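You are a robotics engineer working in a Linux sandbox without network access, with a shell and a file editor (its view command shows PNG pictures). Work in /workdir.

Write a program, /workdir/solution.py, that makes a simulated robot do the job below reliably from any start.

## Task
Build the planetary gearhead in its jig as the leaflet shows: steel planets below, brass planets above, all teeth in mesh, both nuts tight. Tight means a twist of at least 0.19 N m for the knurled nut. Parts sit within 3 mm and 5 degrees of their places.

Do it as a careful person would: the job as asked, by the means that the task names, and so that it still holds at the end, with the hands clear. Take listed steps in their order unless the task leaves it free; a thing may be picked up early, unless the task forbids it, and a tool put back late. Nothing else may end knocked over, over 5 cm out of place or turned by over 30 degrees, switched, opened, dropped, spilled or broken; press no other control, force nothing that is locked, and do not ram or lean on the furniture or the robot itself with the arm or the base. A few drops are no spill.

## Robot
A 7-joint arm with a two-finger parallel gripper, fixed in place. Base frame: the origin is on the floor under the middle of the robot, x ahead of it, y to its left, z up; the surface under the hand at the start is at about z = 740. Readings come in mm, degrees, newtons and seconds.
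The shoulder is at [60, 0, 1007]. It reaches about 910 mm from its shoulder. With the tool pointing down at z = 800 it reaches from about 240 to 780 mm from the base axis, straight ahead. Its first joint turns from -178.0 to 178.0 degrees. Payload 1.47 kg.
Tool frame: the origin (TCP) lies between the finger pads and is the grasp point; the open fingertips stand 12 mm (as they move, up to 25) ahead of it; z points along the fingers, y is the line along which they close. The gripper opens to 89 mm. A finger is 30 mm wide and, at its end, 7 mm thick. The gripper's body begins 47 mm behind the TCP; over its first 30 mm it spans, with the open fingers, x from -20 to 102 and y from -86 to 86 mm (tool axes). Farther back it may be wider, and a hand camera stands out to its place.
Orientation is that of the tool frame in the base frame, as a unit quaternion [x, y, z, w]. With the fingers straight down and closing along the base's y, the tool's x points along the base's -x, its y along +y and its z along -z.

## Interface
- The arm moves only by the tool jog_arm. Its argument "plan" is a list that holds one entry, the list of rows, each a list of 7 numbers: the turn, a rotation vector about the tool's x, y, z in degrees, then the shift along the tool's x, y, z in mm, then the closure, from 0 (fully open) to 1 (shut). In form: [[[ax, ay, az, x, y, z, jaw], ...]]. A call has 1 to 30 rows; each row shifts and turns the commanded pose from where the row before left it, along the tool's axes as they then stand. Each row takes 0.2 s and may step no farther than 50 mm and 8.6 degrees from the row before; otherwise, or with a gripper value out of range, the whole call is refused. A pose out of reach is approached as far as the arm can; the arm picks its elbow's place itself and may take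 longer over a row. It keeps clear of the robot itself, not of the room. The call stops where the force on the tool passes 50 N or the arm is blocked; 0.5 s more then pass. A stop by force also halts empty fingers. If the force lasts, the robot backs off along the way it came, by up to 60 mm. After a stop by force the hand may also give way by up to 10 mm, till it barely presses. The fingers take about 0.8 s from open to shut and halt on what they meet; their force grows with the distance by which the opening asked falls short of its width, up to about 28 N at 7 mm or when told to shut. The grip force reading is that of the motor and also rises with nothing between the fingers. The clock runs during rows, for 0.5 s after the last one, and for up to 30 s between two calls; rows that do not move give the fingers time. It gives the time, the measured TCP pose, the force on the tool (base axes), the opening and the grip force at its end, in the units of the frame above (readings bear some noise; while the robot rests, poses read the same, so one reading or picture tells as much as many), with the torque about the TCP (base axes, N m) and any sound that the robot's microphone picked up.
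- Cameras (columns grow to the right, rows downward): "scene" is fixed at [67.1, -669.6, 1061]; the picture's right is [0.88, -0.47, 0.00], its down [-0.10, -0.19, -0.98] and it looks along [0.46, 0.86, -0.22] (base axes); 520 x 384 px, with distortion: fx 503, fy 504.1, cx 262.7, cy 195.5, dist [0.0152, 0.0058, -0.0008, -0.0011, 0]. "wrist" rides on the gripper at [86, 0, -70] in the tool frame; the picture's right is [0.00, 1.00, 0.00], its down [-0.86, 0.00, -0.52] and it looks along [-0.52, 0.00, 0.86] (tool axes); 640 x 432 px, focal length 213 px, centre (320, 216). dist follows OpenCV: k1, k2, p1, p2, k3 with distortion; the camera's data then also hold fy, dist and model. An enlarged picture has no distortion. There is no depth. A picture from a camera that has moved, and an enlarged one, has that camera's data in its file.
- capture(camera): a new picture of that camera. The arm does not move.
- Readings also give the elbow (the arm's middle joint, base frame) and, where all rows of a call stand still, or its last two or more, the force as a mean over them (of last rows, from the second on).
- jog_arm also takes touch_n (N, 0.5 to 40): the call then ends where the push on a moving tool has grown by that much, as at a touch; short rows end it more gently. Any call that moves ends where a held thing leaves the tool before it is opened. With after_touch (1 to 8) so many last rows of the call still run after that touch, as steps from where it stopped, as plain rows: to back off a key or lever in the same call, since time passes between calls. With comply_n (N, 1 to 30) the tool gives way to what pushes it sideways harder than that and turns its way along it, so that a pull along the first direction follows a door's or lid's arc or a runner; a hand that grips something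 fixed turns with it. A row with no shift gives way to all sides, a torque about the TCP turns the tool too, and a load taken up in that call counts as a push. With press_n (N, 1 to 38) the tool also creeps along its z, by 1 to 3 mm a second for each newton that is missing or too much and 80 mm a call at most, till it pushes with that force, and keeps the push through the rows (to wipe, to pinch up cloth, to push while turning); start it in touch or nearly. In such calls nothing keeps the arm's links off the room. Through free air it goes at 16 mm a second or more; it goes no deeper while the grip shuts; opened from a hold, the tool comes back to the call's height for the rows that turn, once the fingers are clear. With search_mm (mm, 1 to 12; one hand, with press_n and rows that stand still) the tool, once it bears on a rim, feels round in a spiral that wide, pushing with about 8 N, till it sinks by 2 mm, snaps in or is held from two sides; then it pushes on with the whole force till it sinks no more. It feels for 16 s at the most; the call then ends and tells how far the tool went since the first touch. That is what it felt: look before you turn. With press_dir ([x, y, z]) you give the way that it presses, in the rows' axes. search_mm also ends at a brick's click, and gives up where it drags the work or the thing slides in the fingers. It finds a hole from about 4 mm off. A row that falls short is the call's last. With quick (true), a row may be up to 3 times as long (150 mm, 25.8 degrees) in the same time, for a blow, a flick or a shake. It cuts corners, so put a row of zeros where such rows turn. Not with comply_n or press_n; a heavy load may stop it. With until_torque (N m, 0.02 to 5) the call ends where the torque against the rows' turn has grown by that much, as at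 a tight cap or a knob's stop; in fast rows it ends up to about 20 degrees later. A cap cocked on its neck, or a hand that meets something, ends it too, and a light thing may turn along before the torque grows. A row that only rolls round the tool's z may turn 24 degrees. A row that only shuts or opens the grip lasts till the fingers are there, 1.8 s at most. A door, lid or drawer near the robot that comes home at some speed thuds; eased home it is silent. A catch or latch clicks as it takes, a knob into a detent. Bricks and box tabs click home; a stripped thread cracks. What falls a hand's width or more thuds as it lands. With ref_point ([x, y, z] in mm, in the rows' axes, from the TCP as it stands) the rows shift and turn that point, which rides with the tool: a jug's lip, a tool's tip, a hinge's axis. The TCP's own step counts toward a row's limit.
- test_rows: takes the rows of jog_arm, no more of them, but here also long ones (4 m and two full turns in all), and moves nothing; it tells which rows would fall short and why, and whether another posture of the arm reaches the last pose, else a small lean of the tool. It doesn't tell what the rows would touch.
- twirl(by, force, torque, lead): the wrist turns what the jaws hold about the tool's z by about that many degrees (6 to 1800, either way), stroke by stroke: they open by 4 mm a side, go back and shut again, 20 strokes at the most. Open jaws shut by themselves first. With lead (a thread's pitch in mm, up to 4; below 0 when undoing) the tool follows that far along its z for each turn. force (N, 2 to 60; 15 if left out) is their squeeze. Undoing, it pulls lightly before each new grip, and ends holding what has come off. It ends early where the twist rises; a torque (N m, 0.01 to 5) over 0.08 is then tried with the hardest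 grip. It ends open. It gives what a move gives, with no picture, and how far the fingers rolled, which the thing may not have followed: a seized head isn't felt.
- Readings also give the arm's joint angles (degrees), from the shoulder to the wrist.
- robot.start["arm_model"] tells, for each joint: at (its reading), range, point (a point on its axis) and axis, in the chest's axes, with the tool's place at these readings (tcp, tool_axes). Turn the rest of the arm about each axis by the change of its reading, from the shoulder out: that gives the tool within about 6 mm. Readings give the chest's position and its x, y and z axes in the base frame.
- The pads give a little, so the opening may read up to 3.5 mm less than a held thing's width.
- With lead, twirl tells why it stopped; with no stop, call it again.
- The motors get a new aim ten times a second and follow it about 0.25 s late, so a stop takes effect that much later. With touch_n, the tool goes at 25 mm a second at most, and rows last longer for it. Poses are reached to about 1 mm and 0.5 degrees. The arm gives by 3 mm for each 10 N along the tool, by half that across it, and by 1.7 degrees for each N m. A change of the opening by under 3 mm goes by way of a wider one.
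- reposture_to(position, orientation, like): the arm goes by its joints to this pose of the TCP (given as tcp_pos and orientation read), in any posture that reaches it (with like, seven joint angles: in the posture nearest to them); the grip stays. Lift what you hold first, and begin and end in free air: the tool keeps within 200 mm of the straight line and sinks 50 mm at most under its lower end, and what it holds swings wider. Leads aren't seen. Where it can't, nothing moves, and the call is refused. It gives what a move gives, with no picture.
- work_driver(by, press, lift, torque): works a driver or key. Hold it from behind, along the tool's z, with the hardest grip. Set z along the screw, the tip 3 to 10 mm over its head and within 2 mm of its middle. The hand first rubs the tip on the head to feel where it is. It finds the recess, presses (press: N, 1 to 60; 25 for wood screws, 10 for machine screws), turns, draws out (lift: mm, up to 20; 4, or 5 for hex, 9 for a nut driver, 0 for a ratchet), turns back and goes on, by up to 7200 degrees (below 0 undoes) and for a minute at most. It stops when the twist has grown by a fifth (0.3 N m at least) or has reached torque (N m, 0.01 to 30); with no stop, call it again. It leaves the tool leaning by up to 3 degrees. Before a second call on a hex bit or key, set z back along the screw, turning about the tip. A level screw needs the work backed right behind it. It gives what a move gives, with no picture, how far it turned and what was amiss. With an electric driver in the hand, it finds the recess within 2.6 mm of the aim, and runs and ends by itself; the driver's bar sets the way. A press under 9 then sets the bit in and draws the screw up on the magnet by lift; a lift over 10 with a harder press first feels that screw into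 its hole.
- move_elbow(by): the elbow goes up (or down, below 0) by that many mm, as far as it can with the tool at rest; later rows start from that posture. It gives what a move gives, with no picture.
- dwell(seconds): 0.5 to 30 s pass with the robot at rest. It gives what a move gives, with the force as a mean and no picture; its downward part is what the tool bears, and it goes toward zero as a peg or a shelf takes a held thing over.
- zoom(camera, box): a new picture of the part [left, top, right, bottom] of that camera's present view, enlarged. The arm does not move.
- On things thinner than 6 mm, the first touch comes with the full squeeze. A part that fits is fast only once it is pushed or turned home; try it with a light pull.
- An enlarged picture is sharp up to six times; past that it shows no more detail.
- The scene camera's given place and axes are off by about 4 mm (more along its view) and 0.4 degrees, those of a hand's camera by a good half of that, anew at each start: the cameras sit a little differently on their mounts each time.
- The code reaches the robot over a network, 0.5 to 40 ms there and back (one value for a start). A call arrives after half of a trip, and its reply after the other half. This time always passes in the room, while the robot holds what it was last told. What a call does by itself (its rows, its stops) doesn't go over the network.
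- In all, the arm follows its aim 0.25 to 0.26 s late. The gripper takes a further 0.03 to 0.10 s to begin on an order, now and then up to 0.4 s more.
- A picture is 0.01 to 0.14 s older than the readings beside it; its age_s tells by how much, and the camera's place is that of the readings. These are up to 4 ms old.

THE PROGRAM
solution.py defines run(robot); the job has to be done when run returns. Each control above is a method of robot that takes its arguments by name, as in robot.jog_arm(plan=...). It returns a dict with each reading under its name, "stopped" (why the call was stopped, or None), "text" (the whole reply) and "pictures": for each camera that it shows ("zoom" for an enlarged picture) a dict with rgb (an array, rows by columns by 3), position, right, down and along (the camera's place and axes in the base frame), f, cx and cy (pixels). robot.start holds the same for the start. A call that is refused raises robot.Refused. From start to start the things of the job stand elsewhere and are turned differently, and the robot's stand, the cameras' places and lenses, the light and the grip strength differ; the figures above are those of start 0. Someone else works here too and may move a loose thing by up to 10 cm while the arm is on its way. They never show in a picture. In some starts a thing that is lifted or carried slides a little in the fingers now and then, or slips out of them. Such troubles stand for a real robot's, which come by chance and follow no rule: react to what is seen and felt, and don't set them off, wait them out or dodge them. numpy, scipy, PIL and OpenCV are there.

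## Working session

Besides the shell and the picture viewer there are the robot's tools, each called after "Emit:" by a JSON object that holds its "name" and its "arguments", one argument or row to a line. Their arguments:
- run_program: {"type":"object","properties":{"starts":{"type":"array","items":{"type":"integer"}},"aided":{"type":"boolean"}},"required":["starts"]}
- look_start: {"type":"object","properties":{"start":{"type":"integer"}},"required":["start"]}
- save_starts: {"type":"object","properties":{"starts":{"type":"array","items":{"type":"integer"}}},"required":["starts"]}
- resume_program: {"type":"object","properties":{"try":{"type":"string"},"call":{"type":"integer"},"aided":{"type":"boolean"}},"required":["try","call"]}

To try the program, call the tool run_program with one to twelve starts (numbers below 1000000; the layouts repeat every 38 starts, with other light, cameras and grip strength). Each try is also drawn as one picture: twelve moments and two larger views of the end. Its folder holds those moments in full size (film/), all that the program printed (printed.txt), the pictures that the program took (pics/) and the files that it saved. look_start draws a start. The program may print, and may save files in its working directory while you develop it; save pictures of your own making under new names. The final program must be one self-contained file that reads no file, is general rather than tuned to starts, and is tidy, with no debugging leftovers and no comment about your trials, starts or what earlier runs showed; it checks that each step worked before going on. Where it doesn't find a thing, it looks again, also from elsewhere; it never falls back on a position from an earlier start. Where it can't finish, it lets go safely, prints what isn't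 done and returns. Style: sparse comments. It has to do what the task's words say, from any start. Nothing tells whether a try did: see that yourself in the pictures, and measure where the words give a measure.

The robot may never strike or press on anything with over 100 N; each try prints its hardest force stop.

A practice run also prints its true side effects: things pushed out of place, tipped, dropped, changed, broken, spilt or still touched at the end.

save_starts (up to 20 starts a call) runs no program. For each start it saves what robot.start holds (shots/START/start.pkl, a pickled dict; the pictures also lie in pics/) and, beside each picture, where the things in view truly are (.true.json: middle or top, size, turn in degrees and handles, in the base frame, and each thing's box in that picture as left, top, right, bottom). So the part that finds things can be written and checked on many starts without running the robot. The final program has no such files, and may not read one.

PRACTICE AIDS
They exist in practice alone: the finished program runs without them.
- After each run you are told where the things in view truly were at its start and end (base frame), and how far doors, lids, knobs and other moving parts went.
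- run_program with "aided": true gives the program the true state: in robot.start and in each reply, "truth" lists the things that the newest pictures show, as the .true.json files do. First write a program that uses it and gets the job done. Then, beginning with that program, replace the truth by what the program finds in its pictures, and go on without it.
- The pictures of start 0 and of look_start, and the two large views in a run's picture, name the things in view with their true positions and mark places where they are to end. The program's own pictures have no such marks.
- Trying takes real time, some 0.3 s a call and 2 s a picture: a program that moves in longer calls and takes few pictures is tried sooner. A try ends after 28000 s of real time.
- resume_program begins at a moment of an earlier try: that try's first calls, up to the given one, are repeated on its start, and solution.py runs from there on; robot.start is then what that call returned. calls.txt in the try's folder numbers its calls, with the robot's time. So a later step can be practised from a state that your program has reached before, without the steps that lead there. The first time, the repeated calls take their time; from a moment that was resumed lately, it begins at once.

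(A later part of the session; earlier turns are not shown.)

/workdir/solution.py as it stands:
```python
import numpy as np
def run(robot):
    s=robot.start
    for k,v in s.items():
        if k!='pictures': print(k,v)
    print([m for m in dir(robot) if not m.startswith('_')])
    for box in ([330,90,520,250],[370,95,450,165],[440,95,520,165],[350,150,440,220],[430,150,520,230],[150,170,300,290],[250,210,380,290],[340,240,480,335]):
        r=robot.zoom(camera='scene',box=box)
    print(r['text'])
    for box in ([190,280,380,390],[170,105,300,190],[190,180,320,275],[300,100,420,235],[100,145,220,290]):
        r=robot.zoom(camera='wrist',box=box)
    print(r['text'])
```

View /tmp/a.png

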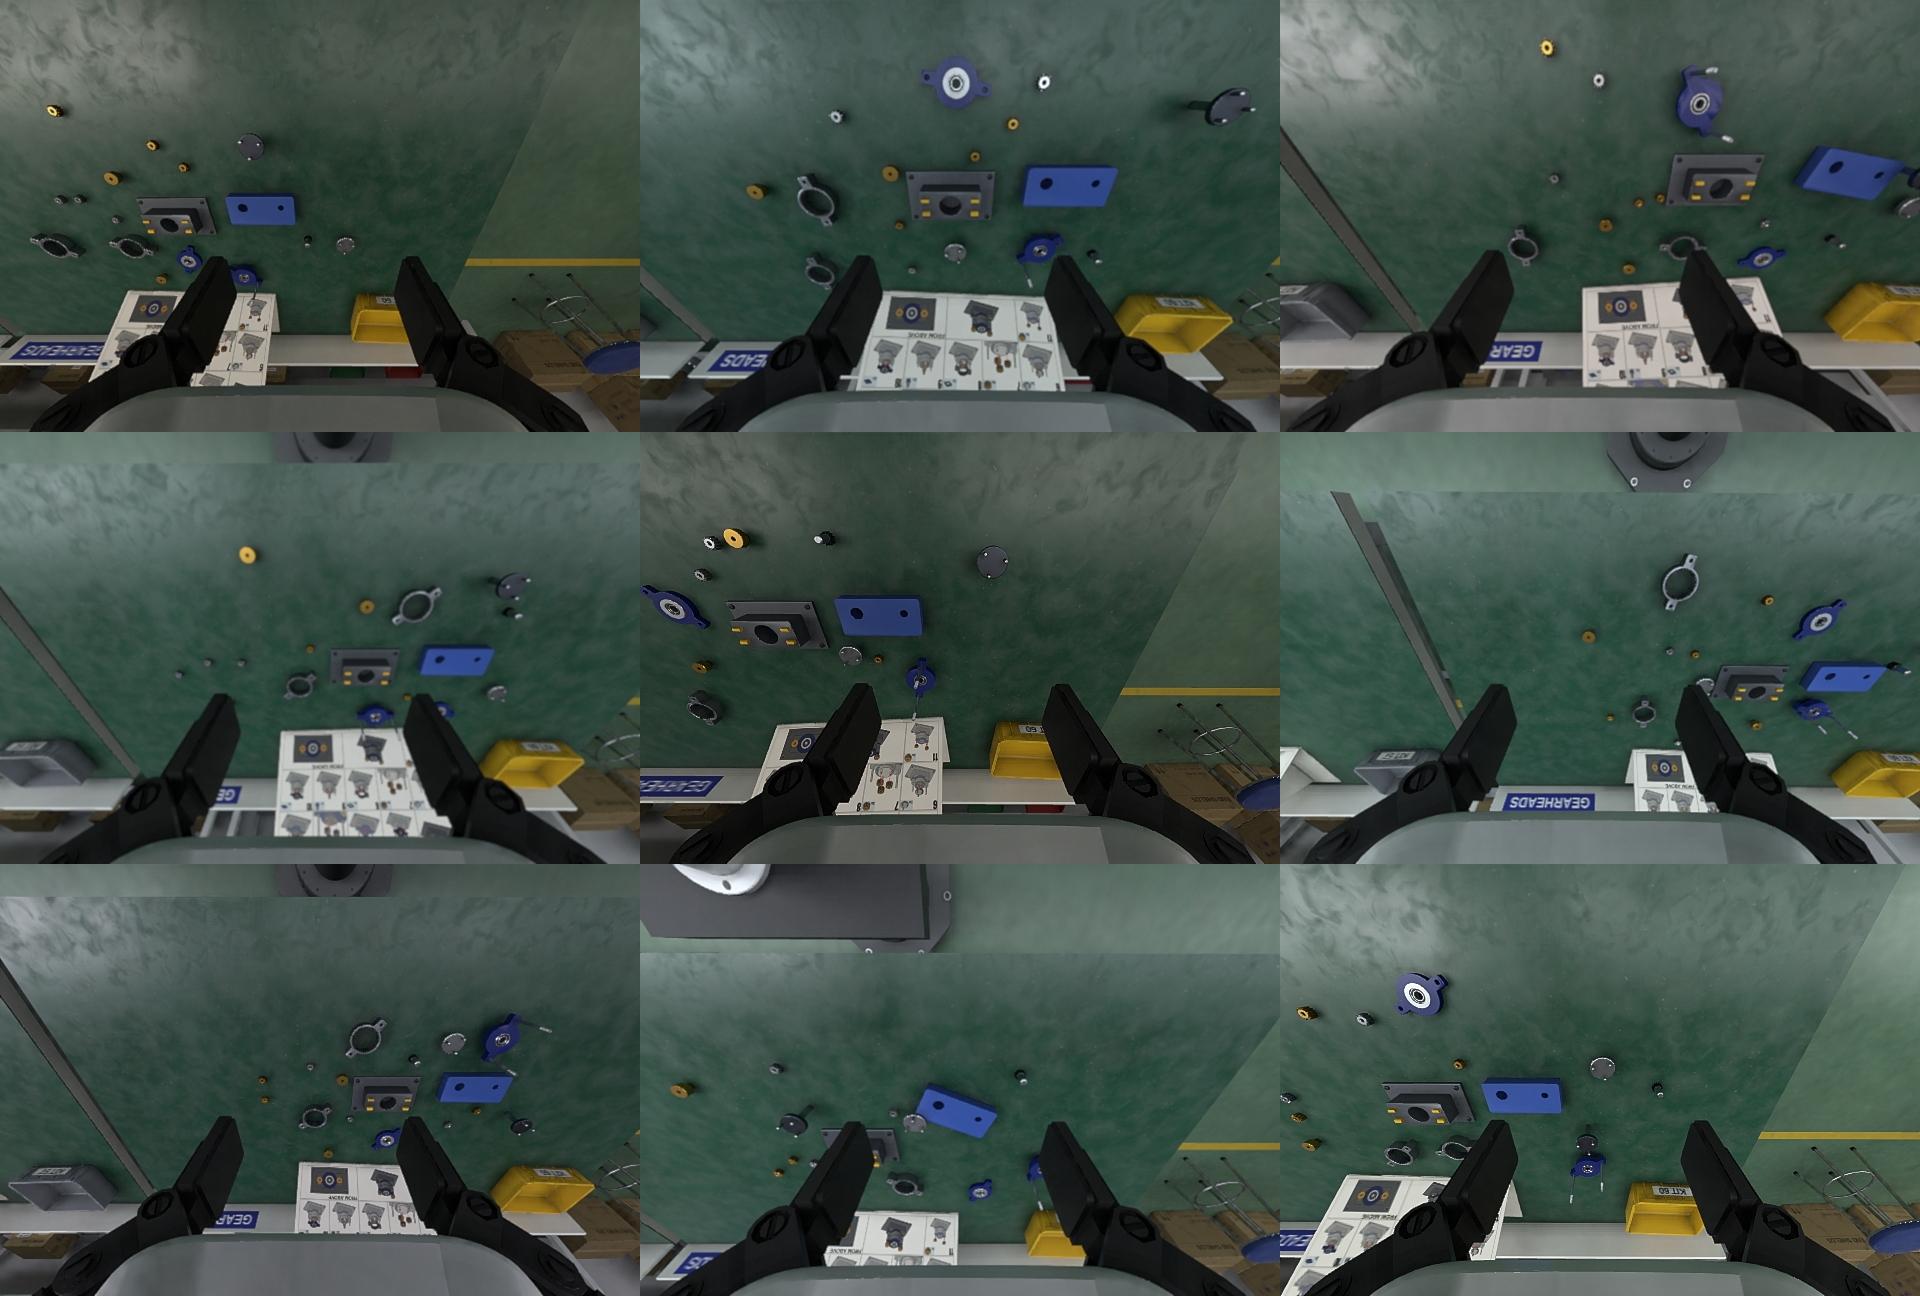

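View /tmp/b.png

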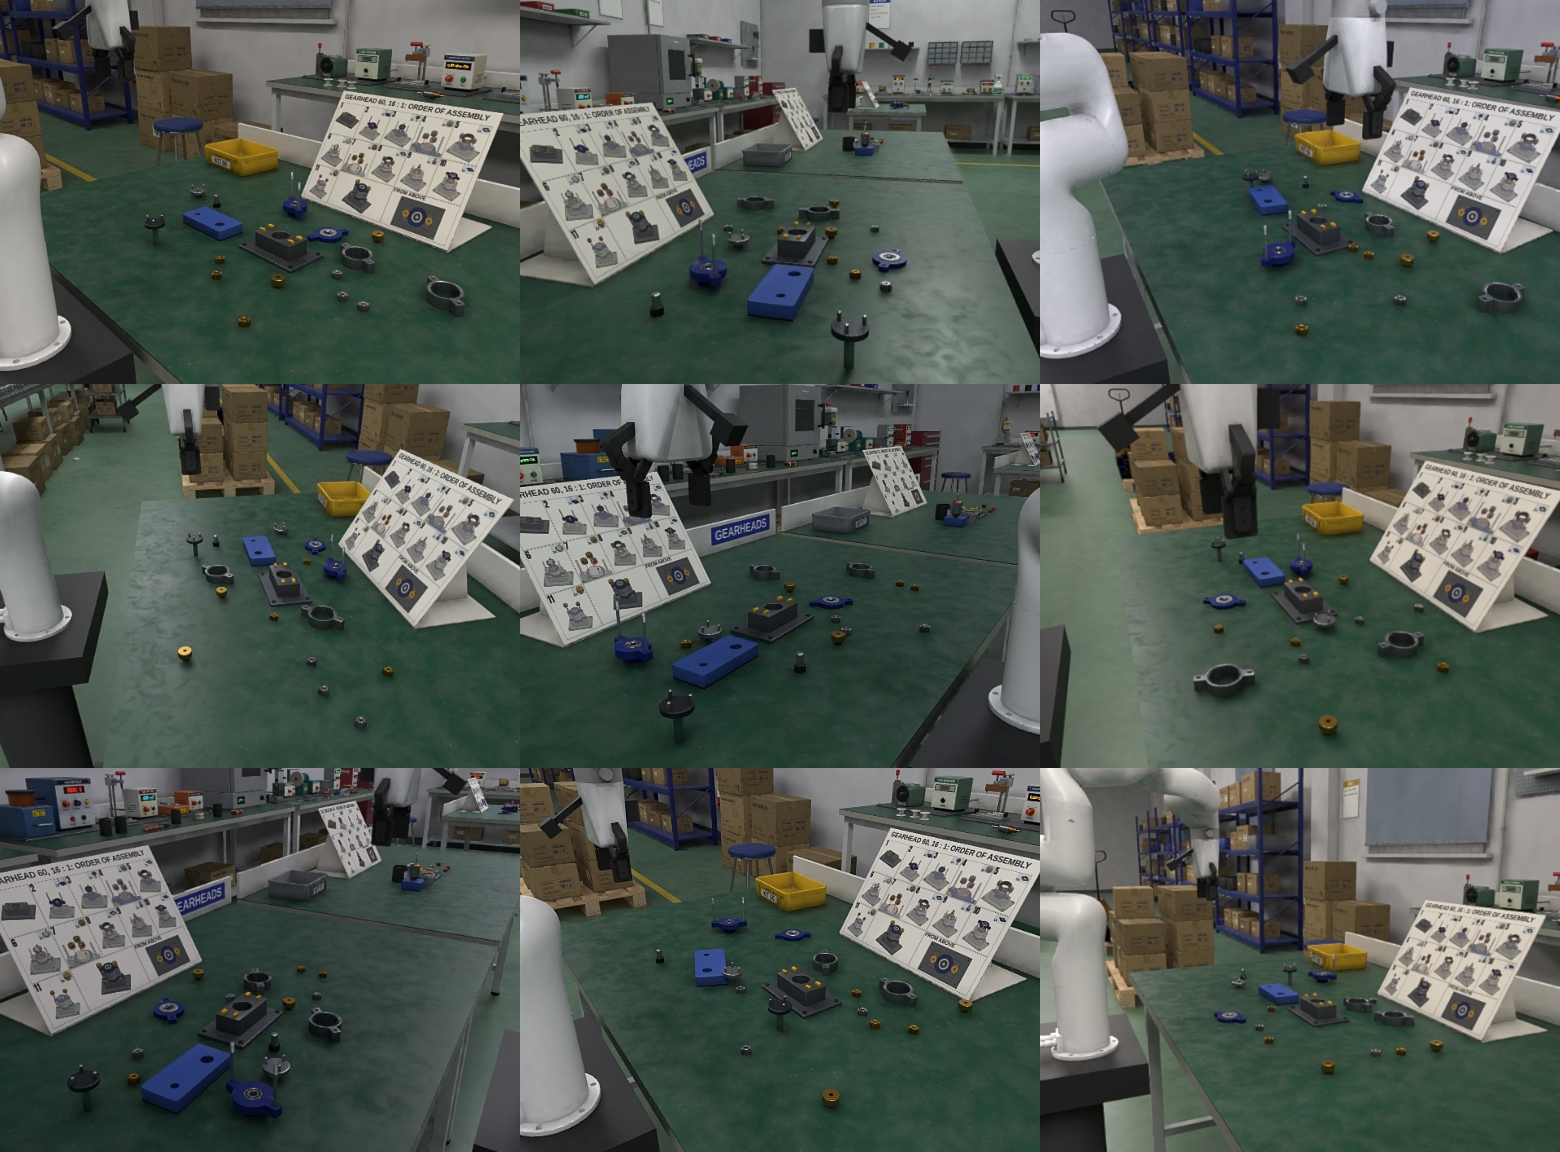

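```bash
cd /workdir; cat > /tmp/lay2.py <<'E'
import json,pickle,numpy as np,cv2
o=np.full((4*420,5*380,3),255,np.uint8)
col={'output housing':(255,0,0),'output carrier':(0,0,0),'middle carrier':(128,128,128),'sun gear':(0,0,255),'steel planet gear':(100,100,100),'brass planet gear':(0,160,200),'toothed ring':(0,128,0),'input cover':(255,128,0),'knurled nut':(0,100,255),'carrier stand':(255,0,255)}
for s in range(20):
    T={}
    for c in ('scene','wrist'):
        for t in json.load(open(f'shots/{s}/pics/000_{c}.true.json'))['things']:
            T[(t['name'],tuple(t['centre']))]=t
    ox,oy=(s%5)*380,(s//5)*420
    sc=0.36
    P=lambda x,y:(int(ox+190-y*sc),int(oy+400-x*sc))
    cv2.rectangle(o,(ox,oy),(ox+379,oy+419),(0,0,0));cv2.putText(o,str(s),(ox+5,oy+20),0,.7,(0,0,0))
    cv2.circle(o,P(0,0),int(780*sc),(200,200,200))
    L=list(T.values())
    for t in L:
        x,y,z=t['centre'];a=np.radians(t['yaw']);l,w=t['size'][:2]
        if l==w: cv2.circle(o,P(x,y),int(l/2*sc)+1,col[t['name']],-1)
        else:
            pts=[P(x+np.cos(a)*i*l/2-np.sin(a)*j*w/2,y+np.sin(a)*i*l/2+np.cos(a)*j*w/2) for i,j in((1,1),(1,-1),(-1,-1),(-1,1))]
            cv2.polylines(o,[np.array(pts)],True,col[t['name']],2)
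        if np.hypot(x,y)>760 or t['tilt'] or t['foot_top_z'][0]!=740: print(s,t['name'],t['centre'],round(np.hypot(x,y)),t['tilt'],t['foot_top_z'])
cv2.imwrite('/tmp/a.png',o)
E
python3 /tmp/lay2.py
```

```text
3 sun gear [667.0, 382.0, 756.0] 769 0 [740.0, 773.0]
3 input cover [720.0, 259.0, 746.0] 765 0 [740.0, 752.0]
4 input cover [732.0, 260.0, 746.0] 777 0 [740.0, 752.0]
5 toothed ring [751.0, -312.0, 751.0] 813 0 [740.0, 761.0]
6 output housing [712.0, 275.0, 788.0] 763 0 [740.0, 835.0]
6 steel planet gear [860.0, -23.0, 746.0] 860 0 [740.0, 752.0]
6 brass planet gear [759.0, -218.0, 746.0] 790 0 [740.0, 752.0]
6 knurled nut [778.0, 167.0, 750.0] 796 0 [740.0, 760.0]
7 output carrier [648.0, 418.0, 772.0] 771 0 [740.0, 804.0]
7 knurled nut [785.0, -28.0, 750.0] 785 0 [740.0, 760.0]
8 middle carrier [452.0, 178.0, 767.0] 486 4 [748.0, 785.0]
8 input cover [708.0, 314.0, 746.0] 775 0 [740.0, 752.0]
8 knurled nut [768.0, -177.0, 750.0] 788 0 [740.0, 760.0]
9 output housing [764.0, 311.0, 788.0] 825 0 [740.0, 835.0]
9 steel planet gear [780.0, 44.0, 746.0] 781 0 [740.0, 752.0]
9 knurled nut [702.0, -310.0, 750.0] 767 0 [740.0, 760.0]
10 output housing [729.0, 372.0, 788.0] 818 0 [740.0, 835.0]
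10 steel planet gear [759.0, -247.0, 746.0] 798 0 [740.0, 752.0]
10 steel planet gear [773.0, -57.0, 746.0] 775 0 [740.0, 752.0]
10 knurled nut [763.0, -190.0, 750.0] 786 0 [740.0, 760.0]
11 toothed ring [726.0, -331.0, 751.0] 798 0 [740.0, 761.0]
13 output housing [732.0, 298.0, 788.0] 790 0 [740.0, 835.0]
16 middle carrier [736.0, 244.0, 756.0] 775 0 [740.0, 772.0]
18 output carrier [716.0, 351.0, 772.0] 797 0 [740.0, 804.0]
19 sun gear [820.0, 108.0, 756.0] 827 0 [740.0, 773.0]
19 input cover [774.0, -9.0, 746.0] 774 0 [740.0, 752.0]
19 knurled nut [786.0, -95.0, 750.0] 792 0 [740.0, 760.0]
```

View /tmp/a.png

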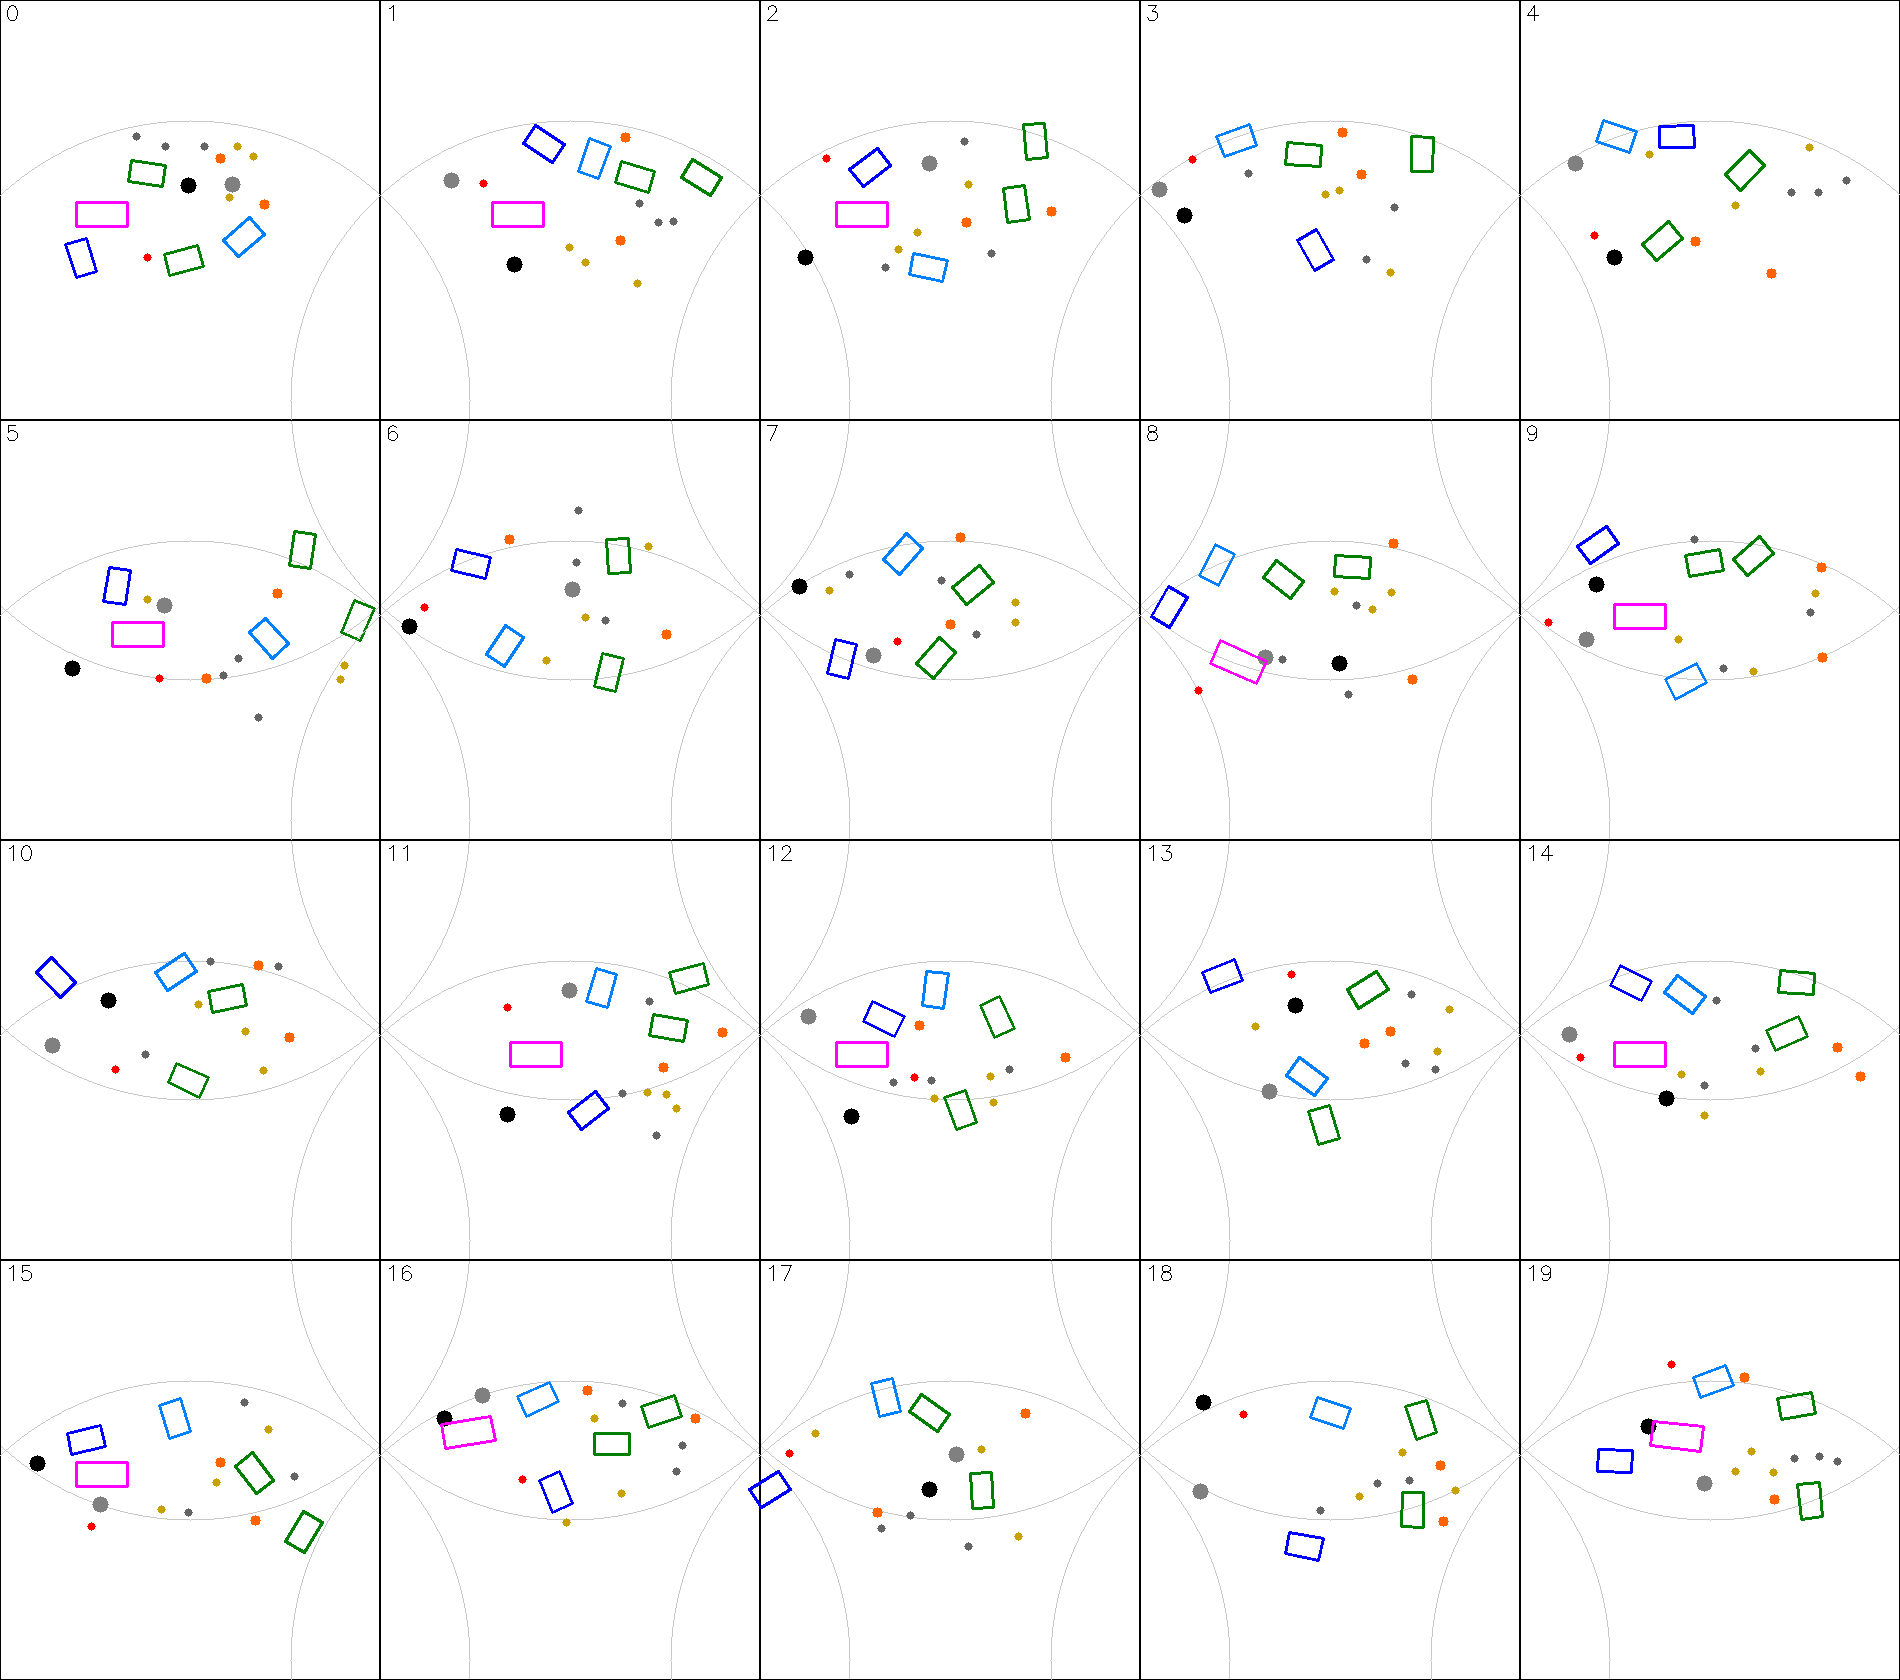

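```bash
cd /workdir; python3 - <<'E'
import pickle
for s in range(20):
    st=pickle.load(open(f'shots/{s}/start.pkl','rb'))
    print(s,st['chest position'],st['arm_model']['point'][0],st['joint angles'],st['finger_gap'])
E
mkdir -p dev; cat > dev/base0.py <<'E'
import time, pickle
import numpy as np
from scipy.spatial.transform import Rotation as Rot
DOWN=np.diag([-1.,1,-1])
def down(yaw): return Rot.from_euler('z',yaw,degrees=True).as_matrix()@DOWN
class Arm:
    def __init__(s,robot):
        s.r=robot; s.take(robot.start); s.jaw=0.
    def take(s,o):
        s.o=o; s.p=np.array(o['tcp_pos'],float); s.R=Rot.from_quat(o['orientation']).as_matrix(); return o
    def rows(s,p,R,jaw=None,step=40,ang=8):
        jaw=s.jaw if jaw is None else jaw
        rv=Rot.from_matrix(s.R.T@R).as_rotvec(degrees=True); d=np.array(p)-s.p
        n=int(max(1,np.ceil(np.linalg.norm(d)/step),np.ceil(np.linalg.norm(rv)/ang)))
        out=[];Rc=s.R
        for i in range(n):
            out.append([*(rv/n),*(Rc.T@d/n),jaw]); Rc=Rc@Rot.from_rotvec(rv/n,degrees=True).as_matrix()
        return [[float(v) for v in r] for r in out]
    def go(s,p,R,jaw=None,step=40,**k):
        rows=s.rows(p,R,jaw,step)
        if jaw is not None: s.jaw=jaw
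        t=time.time()
        for i in range(0,len(rows),30): o=s.take(s.r.jog_arm(plan=[rows[i:i+30]],**k))
        print('go',np.round(p,1),'err',np.round(s.p-p,2),np.round(Rot.from_matrix(R.T@s.R).as_rotvec(degrees=True),2),o['stopped'],'F',o['force'],'gap',o['finger_gap'],'t',o['t'],'real %.1f'%(time.time()-t),list(o['pictures']))
        return o
    def zoom_at(s,P,half,cam='wrist'):
        c=s.o['pictures'].get(cam) if cam in s.o['pictures'] else s.r.capture(camera=cam)['pictures'][cam]
        d=np.array(P)-c['position'];z=d@c['along']
        u=c['cx']+c['f']*(d@c['right'])/z;v=c['cy']+c['f']*(d@c['down'])/z
        h,w=c['rgb'].shape[:2]
        hv=max(half*c['f']/z,h/12);hu=hv*w/h
        u=np.clip(u,hu,w-hu);v=np.clip(v,hv,h-hv)
        return s.r.zoom(camera=cam,box=[int(u-hu),int(v-hv),int(u+hu),int(v+hv)])
E
cat dev/base0.py > solution.py; cat >> solution.py <<'E'
def run(robot):
    a=Arm(robot)
    o=a.go([450,100,950],down(0)); print(o['text'])
    o=a.go([450,100,950],down(0))
    o=a.go([450,100,950],down(0))
    a.zoom_at([450,100,1000],110,'scene')
    for j in (0.3,0.6,0.8,1.0):
        a.go([450,100,950],down(0),jaw=j)
        a.zoom_at([450,100,980],70,'scene')
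    a.go([450,100,950],down(0),jaw=0)
    a.go([450,100,950],down(-28+90))
    a.zoom_at([450,100,1000],110,'scene')
    a.go([450,100,950],down(-28+90),jaw=0.8)
    a.zoom_at([450,100,1000],110,'scene')
    a.go([450,100,950],down(-28),jaw=0.8)
    a.zoom_at([450,100,1000],110,'scene')
    a.go([450,100,950],down(0),jaw=0)
    for x in (760,780,800,820,860):
        print(x,robot.test_rows(plan=[[[0,0,0,-(x-450),-100,950-765,0]]])['text'])
    print(robot.test_rows(plan=[[[0,0,0,-(860-450),-100,950-765,0]]]))
E
```

```text
0 [-0.0, -0.1, 1007.0] [60.0, 0.0, 0.0] [67.3, -20.9, -30.8, 120.3, -10.8, 78.0, -139.6] 89.0
1 [0.1, -0.2, 1007.1] [60.0, 0.0, 0.0] [43.5, -12.3, -3.0, 110.7, -0.7, 81.5, -139.3] 89.1
2 [0.0, 0.0, 1007.1] [60.0, 0.0, 0.0] [52.6, -18.6, -37.6, 122.8, -11.8, 72.5, -159.9] 88.9
3 [-0.0, -0.0, 1007.0] [60.0, 0.0, 0.0] [-55.8, -12.2, 38.5, 116.1, 7.9, 73.7, 159.8] 88.7
4 [0.0, 0.1, 1007.0] [60.0, 0.0, 0.0] [65.3, -51.3, -45.6, 123.0, -34.2, 96.7, -151.8] 88.8
5 [0.0, -0.1, 1006.8] [60.0, 0.0, 0.0] [32.5, 1.0, 3.4, 104.7, -0.1, 74.3, -144.1] 88.7
6 [0.1, 0.1, 1007.1] [60.0, 0.0, 0.0] [-38.6, -11.3, 2.2, 113.6, 0.4, 77.7, 143.4] 88.6
7 [-0.1, 0.1, 1007.0] [60.0, 0.0, 0.0] [65.9, -51.3, -45.3, 121.2, -34.1, 98.4, -152.0] 88.8
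8 [-0.0, -0.0, 1007.0] [60.0, 0.0, 0.0] [52.0, -29.0, 0.1, 138.4, 0.0, 70.5, -128.0] 89.0
9 [0.1, -0.0, 1007.0] [60.0, 0.0, 0.0] [42.3, 2.1, 1.7, 105.6, -0.1, 72.2, -136.0] 89.0
10 [0.1, -0.1, 1007.0] [60.0, 0.0, 0.0] [63.0, -19.6, -0.2, 116.9, 0.0, 82.8, -117.1] 88.9
11 [-0.2, 0.0, 1007.0] [60.0, 0.0, 0.0] [-39.6, -15.3, 25.7, 126.1, 7.1, 67.9, 162.6] 88.5
12 [0.0, -0.0, 1007.0] [60.0, 0.0, 0.0] [85.5, -37.2, -56.3, 112.5, -30.2, 90.3, -144.7] 88.6
13 [0.1, -0.0, 1007.1] [60.0, 0.0, 0.0] [-48.3, 0.9, -0.2, 101.9, 0.0, 77.2, 131.5] 88.9
14 [0.1, -0.1, 1006.9] [60.0, 0.0, 0.0] [82.0, -44.5, -51.1, 121.0, -33.1, 90.6, -139.9] 89.1
15 [-0.0, -0.1, 1007.0] [60.0, 0.0, 0.0] [86.7, -36.8, -59.5, 112.4, -31.1, 88.6, -146.2] 88.9
16 [0.0, 0.1, 1006.9] [60.0, 0.0, 0.0] [22.6, 1.4, 8.9, 110.9, -0.3, 67.7, -148.5] 89.1
17 [-0.0, 0.1, 1007.0] [60.0, 0.0, 0.0] [-91.7, -51.1, 50.5, 115.3, 37.6, 100.3, 133.5] 88.9
18 [-0.0, 0.0, 1007.1] [60.0, 0.0, 0.0] [-29.4, -7.0, -13.2, 107.6, -1.6, 79.3, 137.8] 88.7
19 [0.1, -0.0, 1007.0] [60.0, 0.0, 0.0] [82.4, -46.8, -57.6, 126.1, -38.2, 84.9, -140.8] 88.6
```

Emit:
{"name": "run_program", "arguments": {
  "starts": [0]
}}

```text
start 0: the program ran to its end; ended at 16 s after 34 calls; force stops 0; side effects: none; picture: runs/003_start0/film.png
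truly, at the start (base frame, mm): output housing middle [394.0, 302.0, 788.0], turned -163.0 degrees; output carrier middle [596.0, 5.0, 772.0], turned -130.0 degrees; middle carrier middle [599.0, -119.0, 756.0], turned -18.0 degrees; sun gear middle [396.0, 119.0, 756.0], turned -110.0 degrees; steel planet gear middle [732.0, 148.0, 746.0], turned -15.0 degrees; steel planet gear middle [704.0, 68.0, 746.0], turned 79.0 degrees; steel planet gear middle [703.0, -39.0, 746.0], turned 6.0 degrees; toothed ring middle [629.0, 120.0, 751.0], turned 81.0 degrees; brass planet gear middle [677.0, -177.0, 746.0], turned -111.0 degrees; brass planet gear middle [562.0, -109.0, 746.0], turned 31.0 degrees; brass planet gear middle [704.0, -132.0, 746.0], turned -23.0 degrees; toothed ring middle [387.0, 17.0, 751.0], turned -75.0 degrees; input cover middle [452.0, -150.0, 746.0], turned -49.0 degrees; knurled nut middle [543.0, -207.0, 750.0], turned 134.0 degrees; knurled nut middle [670.0, -84.0, 750.0], turned 48.0 degrees; carrier stand middle [515.0, 245.0, 752.0], turned -90.0 degrees
truly, at the end (base frame, mm): output housing middle [394.0, 302.0, 788.0], turned -163.0 degrees; output carrier middle [596.0, 5.0, 772.0], turned -130.0 degrees; middle carrier middle [599.0, -119.0, 756.0], turned -18.0 degrees; sun gear middle [396.0, 119.0, 756.0], turned -110.0 degrees; steel planet gear middle [732.0, 148.0, 746.0], turned -15.0 degrees; steel planet gear middle [704.0, 68.0, 746.0], turned 79.0 degrees; steel planet gear middle [703.0, -39.0, 746.0], turned 6.0 degrees; toothed ring middle [629.0, 120.0, 751.0], turned 81.0 degrees; brass planet gear middle [677.0, -177.0, 746.0], turned -111.0 degrees; brass planet gear middle [562.0, -109.0, 746.0], turned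 31.0 degrees; brass planet gear middle [704.0, -132.0, 746.0], turned -23.0 degrees; toothed ring middle [387.0, 17.0, 751.0], turned -75.0 degrees; input cover middle [452.0, -150.0, 746.0], turned -49.0 degrees; knurled nut middle [543.0, -207.0, 750.0], turned 134.0 degrees; knurled nut middle [670.0, -84.0, 750.0], turned 48.0 degrees; carrier stand middle [515.0, 245.0, 752.0], turned -90.0 degrees
: [450.9, 101.9, 948.2]
orientation: [0.0, 1.0, 0.0, -0.001]
force: [0.0, -0.3, -0.2]
moment: [0.01, 0.0, 0.0]
finger_gap: 89.0
gripper_force: 0.0
joint angles: [61.8, -15.8, -44.3, 131.7, -12.6, 60.5, -155.1]
elbow: [71.4, -55.2, 1300.0]
joints allow a turn about the tool's z of: [340.0, -60.0]
chest position: [-0.0, -0.1, 1007.0]
chest axes: [[1.0, 0.0, 0.0], [0.0, 1.0, 0.0], [0.0, 0.0, 1.0]]
go [450 100 950] err [-0.7 -0.7  0.9] [0. 0. 0.] None F [-0.2, 0.0, 0.4] gap 89.0 t 2.1 real 0.5 []
go [450 100 950] err [ 0.8 -0.3  0.7] [0. 0. 0.] None F [-0.1, 0.4, 0.4] gap 89.0 t 2.8 real 0.6 []
go [450 100 950] err [-0.7 -0.7 -0.3] [0. 0. 0.] None F [0.0, 0.6, 0.5] gap 62.0 t 3.5 real 0.6 []
go [450 100 950] err [-0.6 -0.7  0.7] [0. 0. 0.] None F [0.9, 0.5, 0.1] gap 36.1 t 4.8 real 0.6 []
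go [450 100 950] err [-0.1  0.5 -0.3] [0. 0. 0.] None F [0.4, -0.1, 0.2] gap 18.3 t 5.5 real 0.5 []
go [450 100 950] err [-0.1  0.6 -0.3] [0. 0. 0.] None F [0.4, -0.4, -1.0] gap 0.1 t 6.6 real 0.9 []
go [450 100 950] err [-0.1  0.5 -0.3] [0. 0. 0.] None F [0.2, -0.1, -0.4] gap 88.8 t 8.2 real 0.8 []
go [450 100 950] err [ 1.5 -0.9 -0.4] [-0.1  -0.06 -0.1 ] None F [0.9, -1.0, 0.4] gap 88.8 t 10.4 real 1.2 []
go [450 100 950] err [ 0.3 -0.3  1.3] [ 0.26  0.02 -0.1 ] None F [0.3, 0.0, -1.1] gap 18.0 t 11.7 real 0.9 []
go [450 100 950] err [ 0.3 -0.1 -1.3] [ 0.11 -0.03  0.38] None F [0.3, -0.3, -0.4] gap 18.0 t 14.6 real 1.5 []
go [450 100 950] err [-0.6 -0.4  1.4] [-0.23  0.   -0.11] None F [0.4, -0.4, 0.0] gap 88.8 t 16.0 real 0.8 []
760 every row is in reach
780 every row is in reach
800 would fall short: row 1 (row 1: the arm is stretched; short by 21.0 mm and 0.0 degrees; no clear posture reaches the last pose from here; it does with the tool turned by [0.0, -15.0, 0.0] degrees about the base axes)
820 would fall short: row 1 (row 1: the arm is stretched; short by 44.0 mm and 0.0 degrees; no clear posture reaches the last pose from here; it does with the tool turned by [0.0, -30.0, 0.0] degrees about the base axes)
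860 would fall short: row 1 (row 1: the arm is stretched; short by 89.0 mm and 0.0 degrees; no clear posture reaches the last pose from here)
{'stopped': None, 'text': 'would fall short: row 1 (row 1: the arm is stretched; short by 89.0 mm and 0.0 degrees; no clear posture reaches the last pose from here)', 'would fall short': 'row 1 (row 1: the arm is stretched; short by 89.0 mm and 0.0 degrees; no clear posture reaches the last pose from here)', 'pictures': {}}
```

```bash
cd /workdir; head -20 runs/003_start0/printed.txt; ls runs/003_start0/pics; cat > dev/mont.py <<'E'
import sys
from PIL import Image
out=sys.argv[1];n=int(sys.argv[2]);sc=float(sys.argv[3]);fs=sys.argv[4:]
ims=[Image.open(f).convert('RGB') for f in fs]
w=max(i.size[0] for i in ims);h=max(i.size[1] for i in ims)
o=Image.new('RGB',(w*n,h*((len(ims)+n-1)//n)))
for k,i in enumerate(ims): o.paste(i,((k%n)*w,(k//n)*h))
if sc!=1:o=o.resize((int(o.size[0]*sc),int(o.size[1]*sc)),Image.LANCZOS)
o.save(out)
E
python3 dev/mont.py /tmp/a.png 3 1 runs/003_start0/pics/*zoom.png
```

```text
go [450 100 950] err [ 0.9  1.9 -1.8] [0.   0.11 0.  ] None F [0.0, -0.3, -0.2] gap 89.0 t 1.4 real 0.9 []
t: 1.4
tcp_pos: [450.9, 101.9, 948.2]
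orientation: [0.0, 1.0, 0.0, -0.001]
force: [0.0, -0.3, -0.2]
moment: [0.01, 0.0, 0.0]
finger_gap: 89.0
gripper_force: 0.0
joint angles: [61.8, -15.8, -44.3, 131.7, -12.6, 60.5, -155.1]
elbow: [71.4, -55.2, 1300.0]
joints allow a turn about the tool's z of: [340.0, -60.0]
chest position: [-0.0, -0.1, 1007.0]
chest axes: [[1.0, 0.0, 0.0], [0.0, 1.0, 0.0], [0.0, 0.0, 1.0]]
go [450 100 950] err [-0.7 -0.7  0.9] [0. 0. 0.] None F [-0.2, 0.0, 0.4] gap 89.0 t 2.1 real 0.5 []
go [450 100 950] err [ 0.8 -0.3  0.7] [0. 0. 0.] None F [-0.1, 0.4, 0.4] gap 89.0 t 2.8 real 0.6 []
go [450 100 950] err [-0.7 -0.7 -0.3] [0. 0. 0.] None F [0.0, 0.6, 0.5] gap 62.0 t 3.5 real 0.6 []
go [450 100 950] err [-0.6 -0.7  0.7] [0. 0. 0.] None F [0.9, 0.5, 0.1] gap 36.1 t 4.8 real 0.6 []
go [450 100 950] err [-0.1  0.5 -0.3] [0. 0. 0.] None F [0.4, -0.1, 0.2] gap 18.3 t 5.5 real 0.5 []
go [450 100 950] err [-0.1  0.6 -0.3] [0. 0. 0.] None F [0.4, -0.4, -1.0] gap 0.1 t 6.6 real 0.9 []
go [450 100 950] err [-0.1  0.5 -0.3] [0. 0. 0.] None F [0.2, -0.1, -0.4] gap 88.8 t 8.2 real 0.8 []
000_scene.json
000_scene.png
000_wrist.json
000_wrist.png
004_scene.json
004_scene.png
005_zoom.json
005_zoom.png
007_scene.json
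007_scene.png
008_zoom.json
008_zoom.png
010_scene.json
010_scene.png
011_zoom.json
011_zoom.png
013_scene.json
013_scene.png
014_zoom.json
014_zoom.png
016_scene.json
016_scene.png
017_zoom.json
017_zoom.png
020_scene.json
020_scene.png
021_zoom.json
021_zoom.png
023_scene.json
023_scene.png
024_zoom.json
024_zoom.png
026_scene.json
026_scene.png
027_zoom.json
027_zoom.png
```

View /tmp/a.png

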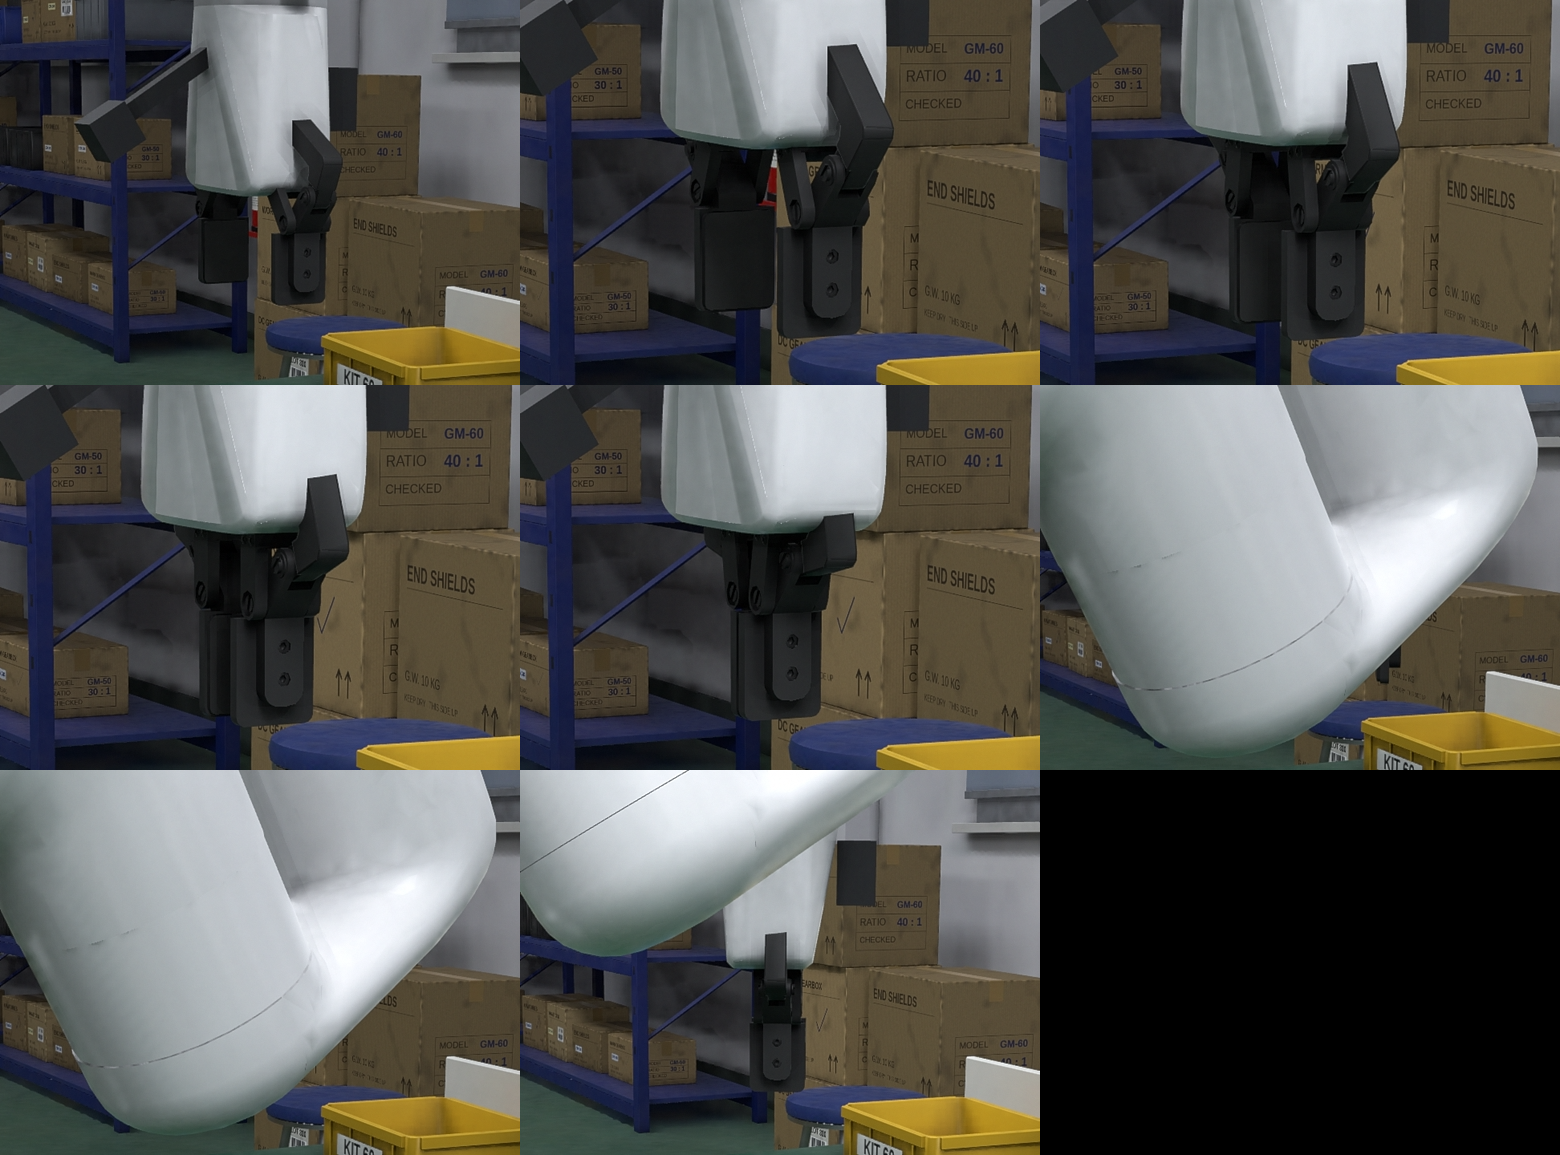

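```bash
cd /workdir; cat dev/base0.py > solution.py; cat >> solution.py <<'E'
def run(robot):
    a=Arm(robot)
    o=a.go([450,100,950],down(-90)); print(o['joint angles'])
    def j(rows,**k):
        p0=a.p.copy();R0=a.R.copy()
        o=a.take(robot.jog_arm(plan=[[list(map(float,r)) for r in rows]],**k))
        print(len(rows),np.round(np.sum(rows,0)[:6],2),k,'->',np.round(R0.T@(a.p-p0),2),np.round(Rot.from_matrix(R0.T@a.R).as_rotvec(degrees=True),2),a.p,o['t'])
    Z=[0]*7
    for i in range(3): j([Z])
    for d in (0.1,0.1,0.1,0.2,0.2,0.3,0.3,0.5,0.5,-0.5,-0.5,1,1,-1,-1,2,-2,3,-3,5,-5,10,-10,20,-20):
        j([[0,0,0,d,0,0,0]])
    for d in (10,-10,10,-10):
        j([[0,0,0,0,0,d,0]])
    for d in (10,-10,10,-10):
        j([[0,0,0,0,0,d/20,0]]*20)
    for d in (10,-10,10,-10):
        j([[0,0,0,0,0,d,0]],touch_n=3)
    for d in (10,-10,10,-10):
        j([[0,0,0,0,0,d,0],Z,Z,Z])
    for d in (.2,.5,1,-1,3,-3):
        j([[0,0,d,0,0,0,0]])
    for i in range(3):
        c=robot.capture(camera='wrist');print(c.keys());c=c['pictures']['wrist'];print(c['position'],c['right'],c['down'],c['along'])
E
```

```text
(no output)
```

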